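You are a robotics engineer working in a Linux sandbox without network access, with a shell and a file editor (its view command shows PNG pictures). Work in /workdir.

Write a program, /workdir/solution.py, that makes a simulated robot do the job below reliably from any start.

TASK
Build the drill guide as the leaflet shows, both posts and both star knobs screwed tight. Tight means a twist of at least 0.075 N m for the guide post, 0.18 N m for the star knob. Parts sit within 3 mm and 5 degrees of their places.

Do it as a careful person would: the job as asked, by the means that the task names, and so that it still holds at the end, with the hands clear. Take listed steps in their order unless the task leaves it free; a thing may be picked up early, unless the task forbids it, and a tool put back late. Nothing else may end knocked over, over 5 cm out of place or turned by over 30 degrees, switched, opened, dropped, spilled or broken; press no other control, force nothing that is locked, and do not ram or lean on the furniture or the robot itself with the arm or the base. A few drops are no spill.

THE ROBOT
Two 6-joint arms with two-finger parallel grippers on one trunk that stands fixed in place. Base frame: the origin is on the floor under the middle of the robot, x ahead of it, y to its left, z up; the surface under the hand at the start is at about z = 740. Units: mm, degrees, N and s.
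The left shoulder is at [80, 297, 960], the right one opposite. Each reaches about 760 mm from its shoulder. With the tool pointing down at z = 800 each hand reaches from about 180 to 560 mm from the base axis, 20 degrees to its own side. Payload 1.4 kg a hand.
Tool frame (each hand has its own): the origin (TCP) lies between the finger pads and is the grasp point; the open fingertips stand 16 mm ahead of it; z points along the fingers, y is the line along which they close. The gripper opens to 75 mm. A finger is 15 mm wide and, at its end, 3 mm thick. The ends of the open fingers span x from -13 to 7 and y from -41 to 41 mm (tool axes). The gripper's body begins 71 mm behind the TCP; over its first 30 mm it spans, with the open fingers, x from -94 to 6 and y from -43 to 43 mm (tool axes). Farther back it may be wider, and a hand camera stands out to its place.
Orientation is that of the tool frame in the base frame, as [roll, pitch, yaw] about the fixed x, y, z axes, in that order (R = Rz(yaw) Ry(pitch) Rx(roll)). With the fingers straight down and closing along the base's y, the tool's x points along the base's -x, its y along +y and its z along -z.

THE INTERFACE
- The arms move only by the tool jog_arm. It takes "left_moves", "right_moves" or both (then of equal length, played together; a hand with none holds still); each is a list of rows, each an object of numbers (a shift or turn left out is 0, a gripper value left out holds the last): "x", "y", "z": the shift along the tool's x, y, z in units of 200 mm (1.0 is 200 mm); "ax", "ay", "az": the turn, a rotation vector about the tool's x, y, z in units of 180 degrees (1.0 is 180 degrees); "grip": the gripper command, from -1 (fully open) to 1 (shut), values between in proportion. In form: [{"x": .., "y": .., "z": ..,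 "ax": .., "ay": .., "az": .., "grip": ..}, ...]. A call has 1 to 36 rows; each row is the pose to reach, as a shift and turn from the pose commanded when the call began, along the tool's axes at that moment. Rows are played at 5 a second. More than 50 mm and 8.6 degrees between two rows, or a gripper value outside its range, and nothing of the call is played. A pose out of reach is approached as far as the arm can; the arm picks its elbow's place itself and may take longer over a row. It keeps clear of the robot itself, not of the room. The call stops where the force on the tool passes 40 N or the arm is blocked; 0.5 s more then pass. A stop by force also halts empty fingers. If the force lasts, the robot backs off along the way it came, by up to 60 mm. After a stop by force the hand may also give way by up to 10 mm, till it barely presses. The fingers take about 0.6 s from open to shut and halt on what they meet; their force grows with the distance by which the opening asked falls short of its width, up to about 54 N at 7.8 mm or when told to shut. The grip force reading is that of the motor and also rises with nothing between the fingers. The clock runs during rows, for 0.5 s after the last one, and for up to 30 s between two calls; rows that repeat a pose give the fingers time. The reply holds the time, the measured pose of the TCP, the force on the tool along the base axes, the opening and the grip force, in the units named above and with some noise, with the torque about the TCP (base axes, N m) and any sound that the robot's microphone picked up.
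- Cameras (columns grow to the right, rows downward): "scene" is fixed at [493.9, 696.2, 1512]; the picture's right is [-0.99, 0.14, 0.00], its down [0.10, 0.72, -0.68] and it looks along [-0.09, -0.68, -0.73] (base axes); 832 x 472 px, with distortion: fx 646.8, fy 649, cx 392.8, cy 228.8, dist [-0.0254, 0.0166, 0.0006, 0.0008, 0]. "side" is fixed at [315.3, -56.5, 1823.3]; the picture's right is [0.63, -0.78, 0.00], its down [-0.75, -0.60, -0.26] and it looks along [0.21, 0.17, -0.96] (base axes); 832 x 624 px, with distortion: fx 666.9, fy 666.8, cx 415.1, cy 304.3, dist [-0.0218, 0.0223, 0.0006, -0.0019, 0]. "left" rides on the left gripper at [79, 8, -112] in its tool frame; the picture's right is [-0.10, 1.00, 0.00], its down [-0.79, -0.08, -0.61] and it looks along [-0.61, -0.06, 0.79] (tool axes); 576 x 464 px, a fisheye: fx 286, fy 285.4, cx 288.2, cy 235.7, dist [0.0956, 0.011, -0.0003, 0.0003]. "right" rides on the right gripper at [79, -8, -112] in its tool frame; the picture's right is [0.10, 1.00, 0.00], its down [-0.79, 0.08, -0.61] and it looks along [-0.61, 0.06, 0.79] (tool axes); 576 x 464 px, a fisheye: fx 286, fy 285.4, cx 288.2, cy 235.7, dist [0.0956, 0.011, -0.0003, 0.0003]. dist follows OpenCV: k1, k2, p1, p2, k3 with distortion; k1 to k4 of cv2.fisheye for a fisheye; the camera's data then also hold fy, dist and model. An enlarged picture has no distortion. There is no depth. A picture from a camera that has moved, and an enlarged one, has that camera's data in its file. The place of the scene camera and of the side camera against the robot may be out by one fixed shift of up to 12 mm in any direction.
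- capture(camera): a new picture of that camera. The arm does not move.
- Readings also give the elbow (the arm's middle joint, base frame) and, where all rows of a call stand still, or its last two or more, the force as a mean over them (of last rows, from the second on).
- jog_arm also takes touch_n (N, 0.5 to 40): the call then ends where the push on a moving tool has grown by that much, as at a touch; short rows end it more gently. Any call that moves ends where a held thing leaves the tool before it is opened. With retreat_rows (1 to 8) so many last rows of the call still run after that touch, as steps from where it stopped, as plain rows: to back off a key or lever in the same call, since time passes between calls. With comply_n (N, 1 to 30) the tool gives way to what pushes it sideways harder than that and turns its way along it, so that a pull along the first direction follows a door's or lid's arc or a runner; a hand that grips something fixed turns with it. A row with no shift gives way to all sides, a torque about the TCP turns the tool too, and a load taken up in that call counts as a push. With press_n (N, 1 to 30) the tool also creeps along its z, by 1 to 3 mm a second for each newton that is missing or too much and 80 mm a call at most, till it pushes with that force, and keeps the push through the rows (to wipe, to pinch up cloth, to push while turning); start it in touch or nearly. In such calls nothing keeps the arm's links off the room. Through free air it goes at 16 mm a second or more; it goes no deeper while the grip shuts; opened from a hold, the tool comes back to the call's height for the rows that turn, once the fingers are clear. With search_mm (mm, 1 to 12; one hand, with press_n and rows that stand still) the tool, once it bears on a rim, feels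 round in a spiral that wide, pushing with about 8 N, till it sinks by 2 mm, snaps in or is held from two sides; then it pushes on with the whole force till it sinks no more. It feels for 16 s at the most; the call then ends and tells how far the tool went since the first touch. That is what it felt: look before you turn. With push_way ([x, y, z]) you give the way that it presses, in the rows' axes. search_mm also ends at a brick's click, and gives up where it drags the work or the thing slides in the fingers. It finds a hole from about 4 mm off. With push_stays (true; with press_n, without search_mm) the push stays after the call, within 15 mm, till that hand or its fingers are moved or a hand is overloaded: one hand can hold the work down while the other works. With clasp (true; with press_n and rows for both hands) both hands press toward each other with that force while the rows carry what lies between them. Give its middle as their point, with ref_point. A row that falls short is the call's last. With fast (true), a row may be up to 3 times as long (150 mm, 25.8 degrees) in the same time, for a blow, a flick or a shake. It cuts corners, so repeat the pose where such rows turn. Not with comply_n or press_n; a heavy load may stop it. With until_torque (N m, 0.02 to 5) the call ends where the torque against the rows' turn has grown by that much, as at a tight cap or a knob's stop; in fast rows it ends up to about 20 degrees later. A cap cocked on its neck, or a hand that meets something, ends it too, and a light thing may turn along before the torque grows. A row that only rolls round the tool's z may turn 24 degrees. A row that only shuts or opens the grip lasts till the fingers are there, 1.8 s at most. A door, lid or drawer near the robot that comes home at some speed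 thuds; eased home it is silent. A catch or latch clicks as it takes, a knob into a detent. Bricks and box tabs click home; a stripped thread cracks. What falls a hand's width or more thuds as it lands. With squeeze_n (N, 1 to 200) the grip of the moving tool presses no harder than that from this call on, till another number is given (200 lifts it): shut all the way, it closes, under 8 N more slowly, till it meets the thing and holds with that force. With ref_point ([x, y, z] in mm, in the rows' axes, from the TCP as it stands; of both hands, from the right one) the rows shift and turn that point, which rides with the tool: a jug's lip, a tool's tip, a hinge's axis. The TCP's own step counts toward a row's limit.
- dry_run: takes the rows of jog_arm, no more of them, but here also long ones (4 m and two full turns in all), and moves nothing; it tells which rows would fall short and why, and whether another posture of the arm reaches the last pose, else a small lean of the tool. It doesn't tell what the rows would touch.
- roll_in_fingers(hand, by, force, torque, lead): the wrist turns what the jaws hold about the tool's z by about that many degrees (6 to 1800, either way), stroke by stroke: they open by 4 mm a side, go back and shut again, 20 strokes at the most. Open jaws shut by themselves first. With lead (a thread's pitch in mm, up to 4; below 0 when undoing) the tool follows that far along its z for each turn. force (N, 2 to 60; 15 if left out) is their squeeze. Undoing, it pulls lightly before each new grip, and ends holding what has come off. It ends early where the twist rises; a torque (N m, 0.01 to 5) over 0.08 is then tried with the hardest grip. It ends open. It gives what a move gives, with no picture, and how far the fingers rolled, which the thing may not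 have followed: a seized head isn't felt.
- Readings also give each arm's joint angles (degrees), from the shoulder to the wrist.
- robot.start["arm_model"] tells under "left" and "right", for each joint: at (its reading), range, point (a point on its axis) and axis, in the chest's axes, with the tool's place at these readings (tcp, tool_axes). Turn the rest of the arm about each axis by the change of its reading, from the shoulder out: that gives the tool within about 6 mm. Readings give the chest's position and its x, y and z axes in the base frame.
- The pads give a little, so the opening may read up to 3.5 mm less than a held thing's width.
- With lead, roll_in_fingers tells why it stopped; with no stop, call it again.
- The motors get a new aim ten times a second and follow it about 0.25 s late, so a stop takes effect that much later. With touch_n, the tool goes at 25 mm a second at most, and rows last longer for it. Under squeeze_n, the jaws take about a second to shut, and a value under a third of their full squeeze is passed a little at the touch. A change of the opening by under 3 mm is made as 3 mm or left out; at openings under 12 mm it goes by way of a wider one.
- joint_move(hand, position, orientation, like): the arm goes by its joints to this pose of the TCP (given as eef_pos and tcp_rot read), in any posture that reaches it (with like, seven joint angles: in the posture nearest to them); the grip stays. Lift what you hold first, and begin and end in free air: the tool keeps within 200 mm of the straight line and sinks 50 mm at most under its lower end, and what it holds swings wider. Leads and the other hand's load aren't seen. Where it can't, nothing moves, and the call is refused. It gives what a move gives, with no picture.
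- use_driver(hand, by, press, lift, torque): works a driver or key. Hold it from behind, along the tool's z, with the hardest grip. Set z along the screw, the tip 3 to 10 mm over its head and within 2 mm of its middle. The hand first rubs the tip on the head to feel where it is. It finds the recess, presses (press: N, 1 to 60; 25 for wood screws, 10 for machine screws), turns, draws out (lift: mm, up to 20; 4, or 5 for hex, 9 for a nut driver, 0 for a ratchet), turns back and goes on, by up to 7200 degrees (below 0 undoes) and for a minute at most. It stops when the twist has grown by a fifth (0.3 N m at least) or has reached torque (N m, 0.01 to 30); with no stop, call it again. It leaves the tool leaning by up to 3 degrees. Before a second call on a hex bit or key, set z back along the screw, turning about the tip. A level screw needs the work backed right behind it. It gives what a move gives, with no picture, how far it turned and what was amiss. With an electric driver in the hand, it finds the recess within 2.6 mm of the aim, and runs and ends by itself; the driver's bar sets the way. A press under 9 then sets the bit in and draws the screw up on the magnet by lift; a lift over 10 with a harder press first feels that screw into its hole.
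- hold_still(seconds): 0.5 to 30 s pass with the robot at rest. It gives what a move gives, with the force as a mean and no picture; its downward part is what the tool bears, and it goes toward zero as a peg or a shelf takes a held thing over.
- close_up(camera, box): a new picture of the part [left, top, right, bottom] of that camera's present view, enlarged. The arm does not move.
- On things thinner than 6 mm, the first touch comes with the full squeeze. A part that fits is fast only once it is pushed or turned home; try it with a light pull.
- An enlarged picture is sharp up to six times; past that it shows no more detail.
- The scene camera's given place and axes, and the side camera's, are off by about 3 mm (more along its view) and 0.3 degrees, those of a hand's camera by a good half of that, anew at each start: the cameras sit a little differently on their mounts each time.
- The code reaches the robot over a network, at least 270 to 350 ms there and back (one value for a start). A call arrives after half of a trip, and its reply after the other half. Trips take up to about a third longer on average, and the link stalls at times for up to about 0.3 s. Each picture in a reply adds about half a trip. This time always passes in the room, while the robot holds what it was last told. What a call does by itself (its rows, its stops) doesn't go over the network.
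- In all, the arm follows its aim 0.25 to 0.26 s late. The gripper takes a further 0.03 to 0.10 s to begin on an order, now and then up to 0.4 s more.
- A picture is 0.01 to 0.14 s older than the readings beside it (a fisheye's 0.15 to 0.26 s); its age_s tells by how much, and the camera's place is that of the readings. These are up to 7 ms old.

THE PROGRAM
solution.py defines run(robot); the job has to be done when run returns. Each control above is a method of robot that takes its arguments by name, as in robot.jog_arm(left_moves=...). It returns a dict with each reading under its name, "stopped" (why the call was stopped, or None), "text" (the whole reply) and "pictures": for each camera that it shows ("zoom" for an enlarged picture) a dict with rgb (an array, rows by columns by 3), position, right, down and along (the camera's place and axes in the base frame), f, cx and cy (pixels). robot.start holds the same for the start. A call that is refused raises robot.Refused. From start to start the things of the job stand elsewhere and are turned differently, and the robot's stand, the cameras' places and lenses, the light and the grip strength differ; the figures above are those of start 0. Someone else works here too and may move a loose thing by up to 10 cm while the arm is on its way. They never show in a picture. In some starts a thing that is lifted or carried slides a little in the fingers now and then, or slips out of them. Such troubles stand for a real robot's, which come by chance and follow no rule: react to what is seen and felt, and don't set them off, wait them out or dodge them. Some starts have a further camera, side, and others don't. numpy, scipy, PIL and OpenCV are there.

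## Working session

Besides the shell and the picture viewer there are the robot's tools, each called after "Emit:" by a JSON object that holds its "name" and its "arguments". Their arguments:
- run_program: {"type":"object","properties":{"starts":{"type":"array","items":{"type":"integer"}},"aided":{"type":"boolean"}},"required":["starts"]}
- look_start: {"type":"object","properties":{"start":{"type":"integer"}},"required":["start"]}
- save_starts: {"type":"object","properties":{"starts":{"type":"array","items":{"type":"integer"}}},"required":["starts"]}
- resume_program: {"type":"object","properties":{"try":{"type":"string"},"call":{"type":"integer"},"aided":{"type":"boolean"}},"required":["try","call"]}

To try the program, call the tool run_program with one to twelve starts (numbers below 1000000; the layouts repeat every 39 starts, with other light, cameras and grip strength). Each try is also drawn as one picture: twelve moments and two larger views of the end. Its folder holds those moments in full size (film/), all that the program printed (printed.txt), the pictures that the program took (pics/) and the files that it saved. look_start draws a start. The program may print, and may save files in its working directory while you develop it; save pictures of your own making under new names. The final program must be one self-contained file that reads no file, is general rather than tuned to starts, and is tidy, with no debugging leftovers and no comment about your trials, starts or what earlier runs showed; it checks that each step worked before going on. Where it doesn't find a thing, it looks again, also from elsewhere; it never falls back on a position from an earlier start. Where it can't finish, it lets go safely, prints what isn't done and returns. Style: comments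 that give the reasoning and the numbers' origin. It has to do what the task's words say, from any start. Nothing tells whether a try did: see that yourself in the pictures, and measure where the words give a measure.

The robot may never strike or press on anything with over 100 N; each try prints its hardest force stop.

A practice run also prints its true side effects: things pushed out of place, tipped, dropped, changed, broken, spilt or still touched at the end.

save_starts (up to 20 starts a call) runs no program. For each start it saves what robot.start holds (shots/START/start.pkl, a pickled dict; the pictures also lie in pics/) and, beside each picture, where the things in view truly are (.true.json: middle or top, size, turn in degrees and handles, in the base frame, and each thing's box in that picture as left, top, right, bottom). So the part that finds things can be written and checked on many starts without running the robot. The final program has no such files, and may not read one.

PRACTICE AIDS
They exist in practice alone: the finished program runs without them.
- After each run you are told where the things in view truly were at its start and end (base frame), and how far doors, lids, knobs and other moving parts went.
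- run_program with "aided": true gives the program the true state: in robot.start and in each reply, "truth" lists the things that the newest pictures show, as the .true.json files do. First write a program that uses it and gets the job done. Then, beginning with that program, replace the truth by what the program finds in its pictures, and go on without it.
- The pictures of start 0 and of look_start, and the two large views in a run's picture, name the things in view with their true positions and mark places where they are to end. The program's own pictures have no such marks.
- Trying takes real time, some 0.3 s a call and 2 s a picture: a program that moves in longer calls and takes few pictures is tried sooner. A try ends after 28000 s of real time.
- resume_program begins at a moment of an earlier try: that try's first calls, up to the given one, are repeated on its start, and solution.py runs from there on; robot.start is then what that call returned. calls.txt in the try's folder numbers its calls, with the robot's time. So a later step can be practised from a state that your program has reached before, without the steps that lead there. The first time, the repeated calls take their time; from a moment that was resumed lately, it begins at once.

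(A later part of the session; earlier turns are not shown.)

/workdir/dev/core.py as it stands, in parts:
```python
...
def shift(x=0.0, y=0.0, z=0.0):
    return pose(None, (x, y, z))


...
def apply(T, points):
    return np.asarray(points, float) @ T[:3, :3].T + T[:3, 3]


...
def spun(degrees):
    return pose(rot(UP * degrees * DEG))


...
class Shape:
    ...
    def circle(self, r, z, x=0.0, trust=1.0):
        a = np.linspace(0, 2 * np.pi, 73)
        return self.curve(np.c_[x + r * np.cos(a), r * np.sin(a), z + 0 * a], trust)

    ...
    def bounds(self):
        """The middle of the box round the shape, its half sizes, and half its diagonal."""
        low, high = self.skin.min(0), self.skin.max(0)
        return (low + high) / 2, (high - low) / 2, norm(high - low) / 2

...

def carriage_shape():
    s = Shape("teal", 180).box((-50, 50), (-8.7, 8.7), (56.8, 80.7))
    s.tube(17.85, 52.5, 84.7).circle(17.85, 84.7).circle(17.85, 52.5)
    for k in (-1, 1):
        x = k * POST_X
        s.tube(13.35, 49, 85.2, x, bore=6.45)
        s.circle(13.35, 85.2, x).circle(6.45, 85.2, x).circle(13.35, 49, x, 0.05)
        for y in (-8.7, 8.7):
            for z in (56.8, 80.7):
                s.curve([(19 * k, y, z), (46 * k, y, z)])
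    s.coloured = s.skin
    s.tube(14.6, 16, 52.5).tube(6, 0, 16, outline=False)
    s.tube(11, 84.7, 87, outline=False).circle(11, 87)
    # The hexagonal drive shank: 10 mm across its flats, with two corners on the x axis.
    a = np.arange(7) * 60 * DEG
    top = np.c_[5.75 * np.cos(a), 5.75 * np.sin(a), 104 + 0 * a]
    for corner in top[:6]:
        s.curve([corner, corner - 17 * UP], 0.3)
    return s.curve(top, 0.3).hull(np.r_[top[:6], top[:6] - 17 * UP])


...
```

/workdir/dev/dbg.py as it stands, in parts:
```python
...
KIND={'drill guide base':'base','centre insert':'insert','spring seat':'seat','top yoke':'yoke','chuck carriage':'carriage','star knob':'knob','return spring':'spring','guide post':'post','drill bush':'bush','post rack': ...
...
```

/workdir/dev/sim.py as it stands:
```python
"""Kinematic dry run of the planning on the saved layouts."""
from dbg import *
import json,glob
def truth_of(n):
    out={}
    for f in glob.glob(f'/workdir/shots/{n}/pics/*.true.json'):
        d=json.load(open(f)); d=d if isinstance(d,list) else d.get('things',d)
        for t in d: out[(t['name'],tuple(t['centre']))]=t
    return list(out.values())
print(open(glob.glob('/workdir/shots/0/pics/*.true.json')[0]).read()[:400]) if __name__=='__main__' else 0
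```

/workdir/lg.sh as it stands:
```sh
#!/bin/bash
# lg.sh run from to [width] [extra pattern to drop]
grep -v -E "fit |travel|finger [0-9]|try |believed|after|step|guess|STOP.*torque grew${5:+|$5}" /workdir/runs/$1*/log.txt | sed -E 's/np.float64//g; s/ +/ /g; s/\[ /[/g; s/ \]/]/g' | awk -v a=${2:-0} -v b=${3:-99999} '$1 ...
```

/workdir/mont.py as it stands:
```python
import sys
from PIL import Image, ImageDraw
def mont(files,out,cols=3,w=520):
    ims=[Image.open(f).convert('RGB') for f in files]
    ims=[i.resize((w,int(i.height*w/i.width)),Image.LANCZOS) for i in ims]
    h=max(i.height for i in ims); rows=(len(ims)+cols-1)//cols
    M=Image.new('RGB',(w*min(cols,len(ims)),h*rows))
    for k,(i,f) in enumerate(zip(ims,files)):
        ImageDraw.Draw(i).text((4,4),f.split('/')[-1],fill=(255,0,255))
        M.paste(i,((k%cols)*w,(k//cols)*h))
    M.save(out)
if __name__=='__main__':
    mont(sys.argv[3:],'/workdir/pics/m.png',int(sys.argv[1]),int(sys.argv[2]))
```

```bash
cd /workdir && cat > dev/lay.py <<'E'
from sim import *
img=np.full((760,1100,3),255,np.uint8)
col={'base':(0,150,150),'insert':(255,120,0),'seat':(200,200,0),'yoke':(255,0,0),'carriage':(0,80,255),'knob':(0,0,0),'spring':(120,120,120),'rack':(150,100,50)}
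P=lambda p:(int(550-p[1]),int(900-p[0]))
for n in range(39):
    for t in truth_of(n):
        k=KIND.get(t['name'])
        if k in col:
            T=shift(*t['centre'])@spun(t['yaw']); b=SHAPES[k].bounds[1]
            if k in('base','rack','yoke','carriage'):
                cv2.line(img,P(apply(T,[-b[0],0,0])),P(apply(T,[b[0],0,0])),col[k],1)
            else: cv2.circle(img,P(T[:3,3]),int(b[0]*.6),col[k],-1)
for x in range(200,900,100): cv2.putText(img,str(x),(0,900-x),0,.4,(0,0,0)); cv2.line(img,(30,900-x),(1100,900-x),(220,220,220))
for y in range(-500,501,100): cv2.putText(img,str(y),(540-y,755),0,.4,(0,0,0))
cv2.imwrite('/workdir/pics/lay.png',img[...,::-1])
E
cd dev && python3 lay.py; cd ..; ./lg.sh 026_start2 0 200 170 | tail -32; ls runs/026_start2/film runs/026_start2/*.png
```

```text
 42 35 ===== insert real 87 cpu 15
 42 35 plan insert left -0.25 (10, 180)
 58 60 at grasp [1.04 0.59 -1.07 0.04 0.2 -0.08] [1.5 -1. -1.7]
 59 63 closed 42.8 30.9 [0.55 -0.18 -0.31]
 61 65 lifted 42.8 [-0.45 0.54 -2.17] [-0.01 -0.06 -0.64 0.22 -0.22 -0.03]
 62 68 STOP jog_arm stopped in row 6 (left hand): the held thing left the tool; the commanded pose is now the measured one
 62 68 FAILED insert the left hand was stopped on its way: stopped in row 6 (left hand): the held thing left the tool; the commanded pose is now the measured one
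 63 69 FAILED insert the insert slipped out of the fingers
 91 100 FAILED insert out of the right hand's reach
107 123 FAILED insert out of the right hand's reach
117 140 plan insert left -1.71 (20, 260)
121 145 FAILED insert the insert is no longer where it was
123 151 plan insert left -1.71 (20, 260)
127 155 FAILED insert the insert is no longer where it was
127 155 GAVE UP the insert could not be fitted
127 155 real 257 cpu 37
runs/026_start2/film.png

runs/026_start2/film:
00_0s.png
01_11s.png
02_29s.png
03_43s.png
04_53s.png
05_65s.png
06_87s.png
07_98s.png
08_109s.png
09_123s.png
10_148s.png
11_158s.png
```

View /workdir/pics/lay.png

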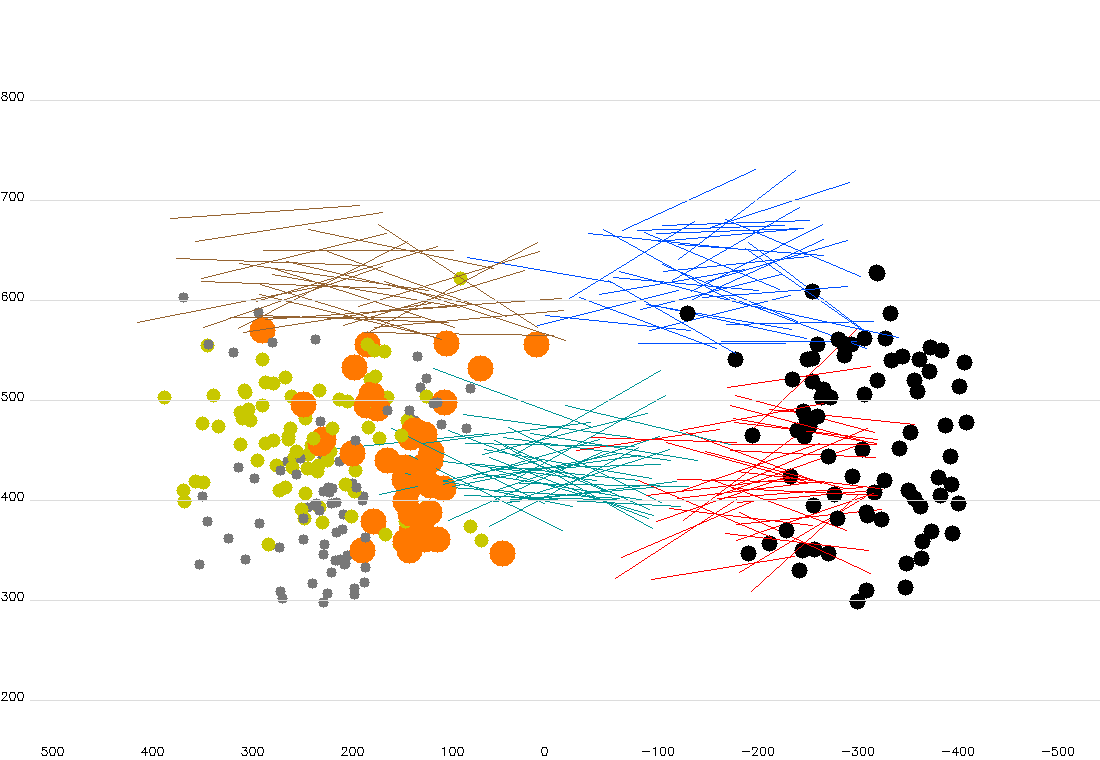

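View /workdir/start0/pics/000_scene.png

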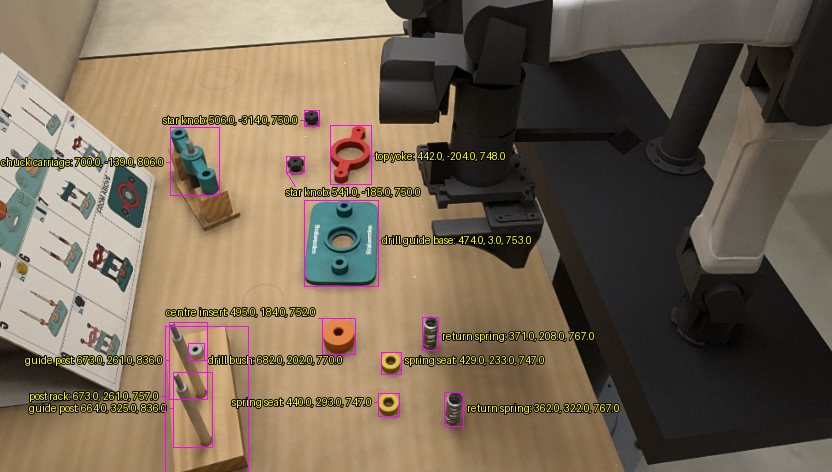

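```bash
cd /workdir && for r in 025_start0 025_start5 026_start0 026_start1 026_start4 026_start7 026_start8 026_start10 026_start11; do echo -n "$r: "; awk '/=====/{printf " %s", $4} /STUCK/{printf "(%d)", $4} /FAILED/{printf "F"}' runs/$r/log.txt; echo; done; ./lg.sh 026_start7 0 2000 150 "at grasp|closed|stroke|lifted|plan|viewpoint|TRUTH|TEXT" | awk '/===== seat/{p=1} /===== knob/{p=0} p' | head -90
```

```text
025_start0:  insert bush post post
025_start5:  insert bush post post seat seat spring spring carriage yoke knobFFFF knob
026_start0:  insertF bush post(13) post seat seat spring spring carriageFFFFFF
026_start1:  insert bush post postFFFFFF
026_start4:  insert bush postF post seatF(140) seat springF spring carriage yoke(18)(28)F knob knob(12)(12)(12)(13)(12)(12)(12)F(12)(13)(12)(12)F(12)(12)(12)(12)(12)(12)(12)F(13)(13)(13)F(12)(13)(12)(13)(12)FF
026_start7:  insert bush post post seat(139)(139)(109) seat(103)(140)(94)(104)(139)(140)(140)F(131) spring spring carriage(68) yokeF knob knobF
026_start8:  insert bush post postFFFFFF
026_start10:  insert bush postF post seatFFFFFF
026_start11:  insert bush post postFFFFFF
285 545 ===== seat real 689 cpu 46
305 585 seen [-0.03 0.11 173.5] [0.09 -0.21 -0.27] F [0.7 -3.1 -0.5] gap 24.6
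308 590 hover [-0.2 -0.27 169.8] [-0.22 -0.1 -0.02] F [1.3 -0.6 0.4] gap 24.6
309 592 lower 15.93 [0.5 -0.1 -17.3 -0.07 -0.07 0.1] [0.34 -0.49 2.15]
309 592 down [0.26 -0.83 152.52] [-0.32 -0.11 0.08] F [0.34 -0.49 2.15] gap 24.6
310 594 seen [0.17 -0.82 149.01] [0.19 -0.14 0.05] F [-1.5 1.1 -0.3] gap 24.6
313 598 hover [0.54 -0.42 142.72] [-0.01 -0.09 0.08] F [-0.4 0. 0.3] gap 24.6
314 602 lower 60 [0.2 -1.5 -4.9 -0.35 -0.36 -0.1] [-3.12 3.22 7.25]
314 602 down [-0.27 -1.93 137.84] [-0.51 -0.12 -0.02] F [-3.12 3.22 7.25] gap 24.2
316 602 checked [0.79 -0.88 139.03] [2.56 0.68 0.5] F [-3.12 3.22 7.25] gap 24.2
316 602 STUCK 139.03
318 607 seen [0.94 0.53 147.71] [0.22 0.05 -0.02] F [2.1 -2.1 0.9] gap 24.2
320 610 hover [-0.15 -0.73 142.6] [-0.16 -0.25 0.26] F [-3. 4.8 -0.4] gap 24.2
321 614 lower 60 [0.5 -0.5 -3.8 -0.42 -0.42 0.] [-2.62 3.04 7.72]
321 614 down [-0.09 -1.72 138.8] [-0.75 -0.28 0.25] F [-2.62 3.04 7.72] gap 24.2
323 614 checked [0.59 -0.94 139.49] [0.42 0.32 0.31] F [-2.62 3.04 7.72] gap 24.2
323 614 STUCK 139.49
324 618 seen [0.39 -0.19 146.07] [1.03 0.28 0.29] F [-1.7 0.1 -1.9] gap 24.2
332 628 hover [0.47 -0.28 142.45] [0.06 -0.02 0.08] F [-0.4 -0.7 1.8] gap 24.2
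333 632 lower 60 [-1. 0.3 -31. 0. 0. 0.] [-1.24 1.57 4.84]
333 632 down [0.23 0.31 111.4] [0.09 -0.02 0.08] F [-1.24 1.57 4.84] gap 24.2
335 632 checked [0.09 0.23 109.98] [0.03 0.09 -0.03] F [-1.24 1.57 4.84] gap 24.2
335 632 STUCK 109.98
336 636 seen [-0.19 -1.53 149.64] [-0.08 0.09 -0.04] F [0.5 -0.3 -0.8] gap 24.2
345 648 hover [0.21 -0.48 140.37] [-0.28 0.02 -0.06] F [1.7 -1.7 0.1] gap 24.2
346 652 lower 60 [-0.6 0.3 -57.8 0.07 0.07 -0.1] [-0.27 0.2 2.89]
347 654 lower 10.6 [-0.2 0.1 -13. 0.26 0.16 0.08] [-0.44 0.54 2.72]
347 654 down [0.55 -0.15 69.48] [0.16 -0.04 -0.08] F [-0.44 0.54 2.72] gap 24.2
349 654 checked [0.2 0.66 68.86] [4.54 0.93 0.47] F [-0.44 0.54 2.72] gap 24.2
353 659 released True [0.3 0.06 0.93]
353 659 ===== seat real 826 cpu 55
374 694 seen [0.16 0.19 176.03] [0.03 -0.19 -0.08] F [-1.4 1.5 -1.1] gap 25.0
376 699 hover [0.13 -0.74 169.09] [-0.2 -0.04 0.3] F [1.3 -0.4 -0.1] gap 25.0
377 701 lower 15.34 [0.5 -0.6 -16.6 -0.11 -0.16 0.] [0.12 -0.04 2.18]
377 701 down [0.24 -1.7 152.5] [-0.39 -0.08 0.3] F [0.12 -0.04 2.18] gap 25.0
378 702 seen [1.48 -0.61 148.76] [0.15 -0.16 0.02] F [-1.4 0.2 0.4] gap 25.0
381 706 hover [-0.18 -0.42 142.5] [-0.15 -0.16 -0.05] F [0.5 -1.1 0.1] gap 25.0
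382 710 lower 60 [-0.5 0.3 -39.9 0.17 0.24 0.] [-0.82 0.84 3.92]
382 710 down [-0.04 0.01 102.55] [0.15 -0.1 -0.05] F [-0.82 0.84 3.92] gap 25.0
384 710 checked [0.31 0.37 103.06] [-0.14 -0.22 0.02] F [-0.82 0.84 3.92] gap 25.0
384 710 STUCK 103.06
385 714 seen [-0.49 -0.39 150.41] [-0.24 -0.24 -0.08] F [0.2 -0.2 -1.7] gap 25.0
389 719 hover [0.36 -0.74 141.29] [-0.01 0.11 -0.05] F [0.1 -0.4 0.9] gap 25.0
390 724 lower 60 [1.6 -1.3 -2.1 -0.45 -0.77 0.07] [-2.55 1.88 7.74]
390 724 down [0.81 -3.08 139.25] [-0.86 -0.17 0.01] F [-2.55 1.88 7.74] gap 25.0
392 724 checked [-0.45 -3. 140.43] [1.03 0.15 -0.07] F [-2.55 1.88 7.74] gap 25.0
392 724 STUCK 140.43
394 728 seen [-0.84 -0.67 148.11] [0.48 -0.12 0.07] F [2.2 -1.8 0.7] gap 25.0
397 732 hover [0.43 -0.43 142.44] [-0.21 -0.22 0.2] F [0.1 0.1 1.5] gap 25.0
398 737 lower 60 [-1.1 -0.2 -46.2 0.17 0.25 0.] [-1.35 0.97 3.8]
398 737 down [-0.1 -0.04 96.06] [0.12 -0.14 0.2] F [-1.35 0.97 3.8] gap 25.0
400 737 checked [0.08 0.29 94.95] [-0.27 -0.25 0.19] F [-1.35 0.97 3.8] gap 25.0
400 737 STUCK 94.95
401 741 seen [0.68 -1.57 150.52] [-0.6 -0.26 0.12] F [0. 0.3 -2.] gap 25.0
404 744 hover [0.48 -0.17 142.57] [0.17 -0. -0.04] F [-0.3 0.4 1.1] gap 25.0
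405 749 lower 60 [-0.7 0. -37.9 0.17 0.25 0.] [-1.37 0.82 4.27]
405 749 down [0.29 0.19 104.58] [0.48 0.07 -0.04] F [-1.37 0.82 4.27] gap 25.0
407 749 checked [-0.12 0.38 104.81] [0.25 0.82 0.6] F [-1.37 0.82 4.27] gap 25.0
407 749 STUCK 104.81
408 753 seen [0.1 -0.34 150.79] [-0.17 0.79 0.52] F [-0.8 0. -1.3] gap 25.0
411 757 hover [0.59 -1.13 142.3] [0.13 -0.05 0.15] F [-0.7 0.1 0.] gap 25.0
412 761 lower 60 [0.3 -0.8 -3.4 -0.24 -0.44 -0.13] [-3.19 2.25 7.64]
412 761 down [0.36 -2.14 138.87] [-0.33 -0.22 0.01] F [-3.19 2.25 7.64] gap 25.0
414 761 checked [0.32 -0.56 139.22] [0.78 -0.68 -0.1] F [-3.19 2.25 7.64] gap 25.0
414 761 STUCK 139.22
415 764 seen [0.02 0.46 146.5] [1.37 -0.55 -0.09] F [1.2 -0.1 -0.7] gap 25.0
418 768 hover [-0.52 -1. 142.08] [0.07 -0.15 -0.32] F [-4.6 2.9 -1.5] gap 25.0
419 773 lower 60 [1.5 -1.7 -2.2 -0.63 -0.65 0.25] [-3.42 2.59 7.7]
419 773 down [-0.45 -3.59 139.9] [-0.83 -0.23 -0.07] F [-3.42 2.59 7.7] gap 25.0
421 773 checked [-0.5 -3.16 140.82] [0.22 -0.48 0.02] F [-3.42 2.59 7.7] gap 25.0
421 773 STUCK 140.82
423 778 seen [0.33 0.63 148.03] [0.01 -0.05 0.21] F [0.1 -0.2 -1.] gap 25.0
426 781 hover [0.64 -0.72 141.97] [0.12 -0.02 -0.18] F [-1.8 0.8 0.6] gap 25.0
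427 786 lower 60 [1.1 -1.7 -1.2 -0.63 -0.9 -0.1] [-3.03 2.14 7.88]
427 786 down [0.43 -3.12 140.81] [-0.93 -0.28 -0.29] F [-3.03 2.14 7.88] gap 25.0
429 786 checked [-0.02 -3.14 140.99] [-1.81 -0.76 -0.22] F [-3.03 2.14 7.88] gap 25.0
429 786 STUCK 140.99
431 790 seen [0.53 -1.38 150.35] [-0.46 -0.35 -0.08] F [-1.3 -0.8 -0.4] gap 25.0
434 794 hover [-0.27 -0.93 142.66] [0.08 -0.02 0.3] F [-0.1 -0.5 1.1] gap 25.0
435 799 lower 60 [1.8 -1.4 -1.8 -0.5 -0.74 -0.] [-2.31 2.09 7.81]
435 799 down [0.28 -3.47 140.88] [-0.78 -0.25 0.3] F [-2.31 2.09 7.81] gap 25.0
437 799 checked [0.42 -2.98 140.6] [-0.03 -0.11 0.63] F [-2.31 2.09 7.81] gap 25.0
438 803 FAILED seat the seat would not go in
445 809 seen [-0.86 0.82 176.68] [0.16 0.04 0.19] F [0.2 0.3 -0.6] gap 25.0
448 814 hover [-0.43 -1.17 168.5] [-0.06 -0.28 -0.22] F [-4.6 3.6 -0.8] gap 25.0
449 816 lower 14.71 [0.3 1. -13.7 -0.05 0.04 0.02] [-0.17 -0.1 2.]
449 816 down [0.55 -0.73 154.78] [-0.08 -0.21 -0.19] F [-0.17 -0.1 2.] gap 25.0
450 818 seen [0. -0.6 148.21] [-0.06 -0.28 -0.21] F [1.4 -1.5 1.3] gap 25.0
453 822 hover [0.71 -1.05 142.19] [-0.01 -0.07 0.17] F [1.4 -0.4 1.1] gap 25.0
454 826 lower 60 [-0.4 0.8 -10.6 -0.05 0.16 -0.05] [-2.59 1.74 6.64]
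```

```bash
cd /workdir && grep -h FAILED runs/026_start{0,4,7,10}/log.txt | cut -c1-110 | uniq -f2 -c | head -30; grep -h -c "released False" runs/02[56]_*/log.txt | xargs; grep -h TEXT runs/02[56]_*/log.txt | cut -c10-120 | sed -E 's/[-0-9.]+/#/g' | sort | uniq -c | sort -rn | head; ./lg.sh 026_start7 0 2000 130 "at grasp|closed|lifted|plan|viewpoint|TRUTH|TEXT" | awk '/===== knob/{p++} p==2' | head -44
```

```text
      1  36    43 FAILED insert the insert is no longer where it was
      6 451   800 FAILED carriage no hand can bring a carriage to its place
      1 113   156 FAILED post the post is no longer where it was
      1 330   608 FAILED seat things have moved round the seat
      1 482   831 FAILED spring the spring would not go in
      1 671  1106 FAILED yoke the yoke would not go in
      5 1009  1671 FAILED knob the knob would not go in
      1 1401  2180 FAILED knob the fingers did not close on the knob
      1 438   803 FAILED seat the seat would not go in
      1 609  1076 FAILED yoke the yoke is no longer where it was
      1 958  1827 FAILED knob the fingers did not close on the knob
      1 125   154 FAILED post the post is no longer where it was
      6 319   568 FAILED seat no free way for the left hand
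0 0 0 0 0 0 0 0 0 0
807 1484 ===== knob real 2233 cpu 115
832 1526 seen [-0.99 1.46 19.31] [0.4 0.08 -0.22] F [-1.5 -2.3 -0.2] gap 27.7
841 1539 hover [0.39 0.45 11.37] [0.32 0.15 -0.02] F [2.5 1.9 1.2] gap 27.7
842 1541 lower 12.92 [1.4 0.3 -6. 0.41 -0.16 -0.01] [0.63 0.44 4.12]
842 1541 down [-1.05 -0.17 5.5] [-0.12 0.25 -0.01] F [0.63 0.44 4.12] gap 27.7
844 1541 checked [-0.03 -0.65 6.51] [0.48 -0.12 -0.09] F [0.63 0.44 4.12] gap 27.7
848 1546 released True [0.75 6.63 0.26]
848 1546 sweep left 28 30 130
855 1570 stroke 24 129 False 0.08 dz -2.4 gap 24.6 left 6.61 [445, 22] z928 t0 y-41 [415, -30] z740 t0 y-119
860 1584 stroke 24 129 False 0.1 dz -3.7 gap 24.6 left 6.28 [445, 22] z927 t0 y-161 [415, -30] z740 t0 y-119
865 1598 stroke 24 130 False 0.05 dz -3.9 gap 25.0 left 5.80 [445, 22] z927 t0 y80 [415, -30] z740 t0 y-119
870 1611 stroke 24 129 False 0.07 dz -3.6 gap 25.0 left 5.54 [445, 22] z927 t0 y-40 [415, -30] z740 t0 y-119
878 1629 stroke 24 129 False 0.05 dz -1.7 gap 24.6 left 5.23 [445, 22] z926 t0 y-160 [415, -30] z740 t0 y-119
883 1643 stroke 24 129 False 0.06 dz -3.1 gap 25.0 left 4.82 [445, 22] z926 t0 y80 [415, -30] z740 t0 y-119
890 1660 stroke 24 130 False 0.09 dz -3.1 gap 24.6 left 4.57 [445, 22] z926 t0 y-40 [415, -30] z740 t0 y-119
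895 1674 stroke 24 130 False 0.06 dz -2.9 gap 24.6 left 4.13 [445, 22] z925 t0 y-160 [415, -30] z740 t0 y-119
902 1690 stroke 24 129 False 0.04 dz -3.4 gap 25.0 left 3.86 [445, 22] z925 t0 y81 [415, -30] z740 t0 y-119
907 1704 stroke 24 129 False 0.07 dz -3.2 gap 25.0 left 3.55 [445, 22] z925 t0 y-40 [415, -30] z740 t0 y-119
912 1718 stroke 24 129 False 0.1 dz -2.5 gap 24.6 left 3.23 [445, 22] z924 t0 y-160 [415, -30] z740 t0 y-119
918 1733 stroke 24 129 False 0.11 dz -3.0 gap 24.6 left 2.81 [445, 22] z924 t0 y80 [416, -30] z740 t0 y-119
923 1746 stroke 24 129 False 0.07 dz -4.1 gap 25.0 left 2.39 [445, 22] z924 t0 y-40 [416, -30] z740 t0 y-119
928 1760 stroke 24 129 False 0.07 dz -2.2 gap 24.6 left 2.19 [445, 22] z923 t0 y-161 [416, -30] z740 t0 y-119
933 1774 stroke 24 129 False 0.05 dz -3.4 gap 24.6 left 1.81 [445, 22] z923 t0 y80 [416, -30] z740 t0 y-120
938 1788 stroke 24 129 False 0.09 dz -4.0 gap 24.6 left 1.35 [445, 22] z923 t0 y-40 [416, -30] z740 t0 y-120
948 1809 stroke 24 129 False 0.03 dz -2.3 gap 27.3 left 1.17 [447, 27] z922 t0 y-144 [413, -23] z740 t0 y-125
958 1827 FAILED knob the fingers did not close on the knob
958 1827 sweep left 28 30 130
970 1856 stroke 24 98 True -0.05 dz -1.8 gap 25.0 left 0.80 [467, 24] z922 t0 y54 [426, -19] z740 t0 y-134
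981 1874 STOP jog_arm stopped in row 5 (left hand): the held thing left the tool; the commanded pose is now the measured one
981 1874 stroke 24 30 True -0.02 dz -5.0 gap 8.2 left 0.53 [474, 33] z922 t0 y57 [438, -15] z740 t0 y-126
987 1884 stroke 24 62 False 0.61 dz -4.5 gap 25.4 left 0.45 [474, 33] z922 t0 y33 [438, -15] z740 t0 y-126
995 1899 stroke 24 64 False 0.22 dz -3.0 gap 24.6 left 0.27 [475, 34] z922 t0 y21 [438, -13] z740 t0 y-128
997 1904 screwed [0.54 0.1 0.51] [475, 34] z922 t0 y21
999 1914 real 3458 cpu 129
```

```bash
cd /workdir && awk '$1>=933 && $1<=982' runs/026_start7/log.txt | sed -E 's/ +/ /g' | cut -c1-140; sed -n '938,982p' runs/026_start7/calls.txt | cut -c1-100 | head -5; ls runs/026_start7/ov | awk -F_ '$1>=933 && $1<=982' | xargs
```

```text
933 1774 stroke 24 129 False 0.05 dz -3.4 gap 24.6 left 1.81 [445, 22] z923 t0 y80 [416, -30] z740 t0 y-120
935 1780 fit left yoke sup 0.72 n 437 sur 0.9 col 0.98 True
935 1780 fit left base sup 0.73 n 26 sur 0.3 col 0.98 True
935 1780 fit left knob sup 0.69 n 146 sur 0.3 col 1.00 True
938 1788 stroke 24 129 False 0.09 dz -4.0 gap 24.6 left 1.35 [445, 22] z923 t0 y-40 [416, -30] z740 t0 y-120
939 1793 TRUTH moved post [446. 22. 843.] tilt 0 yaw -20.0
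940 1793 fit left yoke sup 0.74 n 264 sur 2.6 col 0.96 True
940 1793 fit left base sup 0.65 n 149 sur 1.8 col 0.96 True
940 1793 fit left knob sup 0.69 n 67 sur 0.4 col 1.00 True
941 1796 TRUTH moved base [419. -32. 764.] tilt 12 yaw -120.0
941 1796 TRUTH moved insert [421. -32. 767.] tilt 12 yaw -66.0
941 1796 TRUTH moved knob [ 420. -101. 939.] tilt 12 yaw -32.0
941 1796 TRUTH moved knob [480. 3. 940.] tilt 12 yaw -50.0
941 1796 TRUTH moved carriage [434. -40. 848.] tilt 12 yaw -120.0
941 1796 TRUTH moved bush [422. -33. 775.] tilt 12 yaw -119.0
941 1796 TRUTH moved spring [398. -88. 817.] tilt 12 yaw -99.0
941 1796 TRUTH moved spring [460. 15. 817.] tilt 12 yaw -159.0
941 1796 TRUTH moved post [465. 12. 851.] tilt 12 yaw -20.0
941 1796 TRUTH moved post [405. -92. 852.] tilt 12 yaw -30.0
941 1796 TRUTH moved yoke [447. -48. 921.] tilt 12 yaw -120.0
941 1796 TRUTH moved seat [393. -85. 783.] tilt 12 yaw -161.0
941 1796 TRUTH moved seat [453. 18. 783.] tilt 12 yaw -96.0
942 1797 TRUTH moved knob [412. -91. 941.] tilt 9 yaw -34.0
942 1797 TRUTH moved knob [475. 11. 939.] tilt 9 yaw -44.0
942 1797 TRUTH moved carriage [431. -34. 847.] tilt 10 yaw -121.0
942 1797 TRUTH moved spring [394. -83. 818.] tilt 10 yaw -100.0
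942 1797 TRUTH moved spring [458. 19. 815.] tilt 10 yaw -160.0
942 1797 TRUTH moved post [462. 17. 850.] tilt 9 yaw -21.0
942 1797 TRUTH moved post [400. -86. 852.] tilt 9 yaw -32.0
942 1797 TRUTH moved yoke [441. -40. 922.] tilt 9 yaw -121.0
942 1797 TRUTH moved seat [389. -81. 784.] tilt 9 yaw -162.0
943 1798 TRUTH moved base [413. -23. 753.] tilt 0 yaw -125.0
943 1798 TRUTH moved insert [413. -23. 757.] tilt 0 yaw -69.0
943 1798 TRUTH moved knob [379. -72. 932.] tilt 0 yaw -36.0
943 1798 TRUTH moved knob [447. 27. 933.] tilt 0 yaw -13.0
943 1798 TRUTH moved carriage [413. -23. 839.] tilt 0 yaw -124.0
943 1798 TRUTH moved bush [413. -23. 765.] tilt 0 yaw -123.0
943 1798 TRUTH moved spring [378. -72. 807.] tilt 0 yaw -107.0
943 1798 TRUTH moved spring [448. 27. 807.] tilt 0 yaw -164.0
943 1798 TRUTH moved post [447. 27. 843.] tilt 0 yaw -25.0
943 1798 TRUTH moved post [379. -72. 843.] tilt 0 yaw -34.0
943 1798 TRUTH moved yoke [413. -23. 914.] tilt 0 yaw -124.0
943 1798 TRUTH moved seat [379. -72. 773.] tilt 0 yaw -166.0
943 1798 TRUTH moved seat [447. 26. 773.] tilt 0 yaw -100.0
948 1809 stroke 24 129 False 0.03 dz -2.3 gap 27.3 left 1.17 [447, 27] z922 t0 y-144 [413, -23] z740 t0 y-125
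950 1814 fit left yoke sup 0.58 n 273 sur 4.1 col 0.92 True
950 1814 fit left base sup 0.48 n 154 sur 0.5 col 0.89 True
950 1814 fit left knob sup 0.33 n 73 sur 2.9 col 1.00 False
951 1816 TRUTH moved base [418. -26. 767.] tilt 16 yaw -125.0
951 1816 TRUTH moved insert [419. -26. 771.] tilt 16 yaw -71.0
951 1816 TRUTH moved knob [ 424. -103. 940.] tilt 16 yaw -37.0
951 1816 TRUTH moved knob [493. -4. 940.] tilt 16 yaw -164.0
951 1816 TRUTH moved carriage [438. -39. 850.] tilt 16 yaw -125.0
951 1816 TRUTH moved bush [421. -27. 779.] tilt 16 yaw -124.0
951 1816 TRUTH moved spring [465. 15. 820.] tilt 16 yaw -163.0
951 1816 TRUTH moved post [473. 10. 854.] tilt 16 yaw -25.0
951 1816 TRUTH moved yoke [454. -51. 922.] tilt 16 yaw -125.0
951 1816 TRUTH moved seat [388. -77. 787.] tilt 16 yaw -165.0
951 1816 TRUTH moved seat [457. 20. 786.] tilt 16 yaw -101.0
952 1818 TRUTH moved spring [391. -80. 817.] tilt 12 yaw -108.0
952 1818 TRUTH moved yoke [444. -44. 922.] tilt 12 yaw -125.0
952 1818 TRUTH moved seat [386. -76. 783.] tilt 12 yaw -166.0
952 1818 TRUTH moved seat [455. 22. 783.] tilt 12 yaw -101.0
953 1819 TRUTH moved base [416. -24. 762.] tilt 10 yaw -125.0
953 1819 TRUTH moved insert [417. -24. 766.] tilt 10 yaw -70.0
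953 1819 TRUTH moved knob [407. -91. 939.] tilt 10 yaw -37.0
953 1819 TRUTH moved knob [477. 7. 939.] tilt 10 yaw -173.0
953 1819 TRUTH moved bush [418. -25. 774.] tilt 10 yaw -124.0
953 1819 TRUTH moved post [395. -82. 851.] tilt 10 yaw -35.0
957 1826 TRUTH moved base [419. -20. 754.] tilt 1 yaw -129.0
957 1826 TRUTH moved insert [419. -21. 758.] tilt 1 yaw -73.0
957 1826 TRUTH moved knob [383. -69. 933.] tilt 1 yaw -41.0
957 1826 TRUTH moved knob [458. 25. 933.] tilt 1 yaw 155.0
957 1826 TRUTH moved carriage [420. -21. 839.] tilt 1 yaw -129.0
957 1826 TRUTH moved bush [419. -21. 766.] tilt 1 yaw -127.0
957 1826 TRUTH moved spring [381. -67. 808.] tilt 1 yaw -111.0
957 1826 TRUTH moved spring [457. 26. 808.] tilt 1 yaw -168.0
957 1826 TRUTH moved post [457. 26. 843.] tilt 1 yaw -29.0
957 1826 TRUTH moved post [382. -68. 843.] tilt 1 yaw -39.0
957 1826 TRUTH moved yoke [420. -23. 915.] tilt 1 yaw -129.0
957 1826 TRUTH moved seat [381. -67. 774.] tilt 1 yaw -170.0
957 1826 TRUTH moved seat [457. 26. 774.] tilt 1 yaw -104.0
958 1827 TRUTH moved base [422. -21. 759.] tilt 6 yaw -130.0
958 1827 TRUTH moved insert [422. -21. 763.] tilt 6 yaw -75.0
958 1827 TRUTH moved knob [397. -79. 937.] tilt 6 yaw -42.0
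958 1827 TRUTH moved carriage [429. -27. 844.] tilt 6 yaw -130.0
958 1827 TRUTH moved bush [423. -22. 771.] tilt 6 yaw -129.0
958 1827 TRUTH moved spring [387. -70. 813.] tilt 6 yaw -113.0
958 1827 TRUTH moved spring [465. 21. 813.] tilt 6 yaw -169.0
958 1827 TRUTH moved post [468. 19. 848.] tilt 6 yaw -30.0
958 1827 TRUTH moved post [390. -73. 848.] tilt 6 yaw -40.0
958 1827 TRUTH moved yoke [435. -33. 919.] tilt 6 yaw -130.0
958 1827 TRUTH moved seat [385. -68. 778.] tilt 6 yaw -171.0
958 1827 TRUTH moved seat [462. 23. 778.] tilt 6 yaw -105.0
958 1827 FAILED knob the fingers did not close on the knob
958 1827 sweep left 28 30 130
958 1827 travel right 1 11 [ 330. -400. 1030.] [32.4 38. ]
959 1833 travel left 1 2 [459.12 26.45 977.16] [ 0.46 15.89]
960 1835 TRUTH moved base [426. -19. 753.] tilt 0 yaw -134.0
960 1835 TRUTH moved insert [426. -20. 757.] tilt 0 yaw -78.0
960 1835 TRUTH moved knob [384. -63. 932.] tilt 0 yaw -46.0
960 1835 TRUTH moved knob [467. 24. 932.] tilt 0 yaw 157.0
960 1835 TRUTH moved carriage [425. -19. 839.] tilt 0 yaw -134.0
960 1835 TRUTH moved bush [426. -20. 765.] tilt 0 yaw -132.0
960 1835 TRUTH moved spring [383. -62. 807.] tilt 0 yaw -117.0
960 1835 TRUTH moved spring [467. 24. 807.] tilt 0 yaw -173.0
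960 1835 TRUTH moved post [467. 24. 843.] tilt 0 yaw -34.0
960 1835 TRUTH moved post [384. -63. 843.] tilt 0 yaw -44.0
960 1835 TRUTH moved yoke [425. -20. 914.] tilt 0 yaw -134.0
960 1835 TRUTH moved seat [384. -62. 773.] tilt 0 yaw -175.0
960 1835 TRUTH moved seat [467. 24. 773.] tilt 0 yaw -109.0
960 1835 travel right 1 11 [ 431.79 -207.42 1039.4 ] [38. 38.]
962 1840 fit left yoke sup 0.60 n 400 sur 5.8 col 0.81 True
962 1840 fit left base sup 0.25 n 55 sur 1.1 col 0.75 False
962 1840 fit left knob sup 0.12 n 152 sur 1.8 col 1.00 False
970 1856 STOP jog_arm stopped in row 14 (left hand): the torque grew by the amount asked; the commanded pose is now the measured one
970 1856 stroke 24 98 True -0.05 dz -1.8 gap 25.0 left 0.80 [467, 24] z922 t0 y54 [426, -19] z740 t0 y-134
972 1860 fit right yoke sup 0.58 n 621 sur 0.9 col 0.88 True
972 1860 fit right knob sup 0.11 n 135 sur 5.3 col 1.00 False
973 1860 fit left yoke sup 0.56 n 430 sur 2.0 col 0.81 True
973 1860 fit left base sup 0.20 n 35 sur 0.7 col 0.79 False
973 1860 fit left knob sup 0.14 n 140 sur 5.9 col 1.00 False
978 1868 TRUTH moved base [432. -20. 753.] tilt 0 yaw -129.0
978 1868 TRUTH moved insert [432. -20. 757.] tilt 0 yaw -74.0
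978 1868 TRUTH moved knob [394. -66. 932.] tilt 0 yaw -41.0
978 1868 TRUTH moved knob [470. 27. 932.] tilt 0 yaw 58.0
978 1868 TRUTH moved carriage [432. -19. 839.] tilt 0 yaw -129.0
978 1868 TRUTH moved bush [433. -20. 765.] tilt 0 yaw -128.0
978 1868 TRUTH moved spring [393. -65. 807.] tilt 0 yaw -112.0
978 1868 TRUTH moved spring [470. 27. 807.] tilt 0 yaw -169.0
978 1868 TRUTH moved post [470. 27. 843.] tilt 0 yaw -29.0
978 1868 TRUTH moved post [394. -66. 843.] tilt 0 yaw -39.0
978 1868 TRUTH moved yoke [432. -20. 914.] tilt 0 yaw -129.0
978 1868 TRUTH moved seat [394. -65. 773.] tilt 0 yaw -171.0
978 1868 TRUTH moved seat [470. 27. 773.] tilt 0 yaw -104.0
980 1872 TRUTH moved base [440. -18. 753.] tilt 0 yaw -124.0
980 1872 TRUTH moved insert [440. -19. 757.] tilt 0 yaw -68.0
980 1872 TRUTH moved knob [406. -68. 932.] tilt 0 yaw -36.0
980 1872 TRUTH moved knob [473. 32. 932.] tilt 0 yaw 64.0
980 1872 TRUTH moved carriage [440. -18. 839.] tilt 0 yaw -124.0
980 1872 TRUTH moved bush [441. -19. 765.] tilt 0 yaw -122.0
980 1872 TRUTH moved spring [405. -68. 807.] tilt 0 yaw -107.0
980 1872 TRUTH moved spring [473. 32. 807.] tilt 0 yaw -164.0
980 1872 TRUTH moved post [473. 32. 843.] tilt 0 yaw -24.0
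980 1872 TRUTH moved post [406. -68. 843.] tilt 0 yaw -34.0
980 1872 TRUTH moved yoke [440. -19. 914.] tilt 0 yaw -124.0
980 1872 TRUTH moved seat [406. -67. 773.] tilt 0 yaw -166.0
980 1872 TRUTH moved seat [473. 31. 773.] tilt 0 yaw -99.0
981 1874 STOP jog_arm stopped in row 5 (left hand): the held thing left the tool; the commanded pose is now the measured one
981 1874 TRUTH moved knob [403. -64. 932.] tilt 0 yaw -38.0
981 1874 TRUTH moved spring [402. -63. 807.] tilt 0 yaw -109.0
981 1874 TRUTH moved post [403. -64. 843.] tilt 0 yaw -36.0
981 1874 TRUTH moved seat [403. -63. 773.] tilt 0 yaw -168.0
981 1874 stroke 24 30 True -0.02 dz -5.0 gap 8.2 left 0.53 [474, 33] z922 t0 y57 [438, -15] z740 t0 y-126
938 1788.1 s jog_arm
939 1793.2 s jog_arm
940 1793.6 s close_up
941 1795.6 s jog_arm
942 1797.0 s jog_arm
0935_l8.jpg 0940_l9.jpg 0950_l0.jpg 0962_l1.jpg 0972_r2.jpg 0973_l3.jpg
```

```bash
cd /workdir && ls runs/026_start7/ | xargs; ls runs/026_start7/pics | tail -30 | xargs; python3 mont.py 3 480 runs/026_start7/ov/0935_l8.jpg runs/026_start7/ov/0940_l9.jpg runs/026_start7/ov/0950_l0.jpg; awk '$1>=905 && $1<=940' runs/026_start7/calls.txt | xargs | cut -c1-900
```

```text
calls.txt film film.png log.txt ov pics printed.txt solution.py
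917_zoom.json 917_zoom.png 922_left.json 922_left.png 927_left.json 927_left.png 932_left.json 932_left.png 938_left.json 938_left.png 946_left.json 946_left.png 951_left.json 951_left.png 958_left.json 958_left.png 963_left.json 963_left.png 971_left.json 971_left.png 976_left.json 976_left.png 981_left.json 981_left.png 987_left.json 987_left.png 992_left.json 992_left.png 997_left.json 997_left.png
905 1697.7 s jog_arm 906 1699.8 s jog_arm 907 1704.1 s jog_arm 908 1709.5 s jog_arm 909 1709.8 s capture 910 1711.6 s jog_arm 911 1713.7 s jog_arm 912 1718.0 s jog_arm 913 1723.1 s jog_arm 914 1723.5 s capture 915 1725.3 s jog_arm 916 1726.6 s jog_arm 917 1728.6 s jog_arm 918 1732.9 s jog_arm 919 1738.0 s jog_arm 920 1738.4 s capture 921 1740.2 s jog_arm 922 1742.1 s jog_arm 923 1746.3 s jog_arm 924 1751.5 s jog_arm 925 1751.8 s capture 926 1753.6 s jog_arm 927 1755.7 s jog_arm 928 1760.0 s jog_arm 929 1765.2 s jog_arm 930 1765.6 s capture 931 1767.3 s jog_arm 932 1769.4 s jog_arm 933 1774.1 s jog_arm 934 1779.6 s jog_arm 935 1780.0 s capture 936 1781.7 s jog_arm 937 1783.8 s jog_arm 938 1788.1 s jog_arm 939 1793.2 s jog_arm 940 1793.6 s close_up
```

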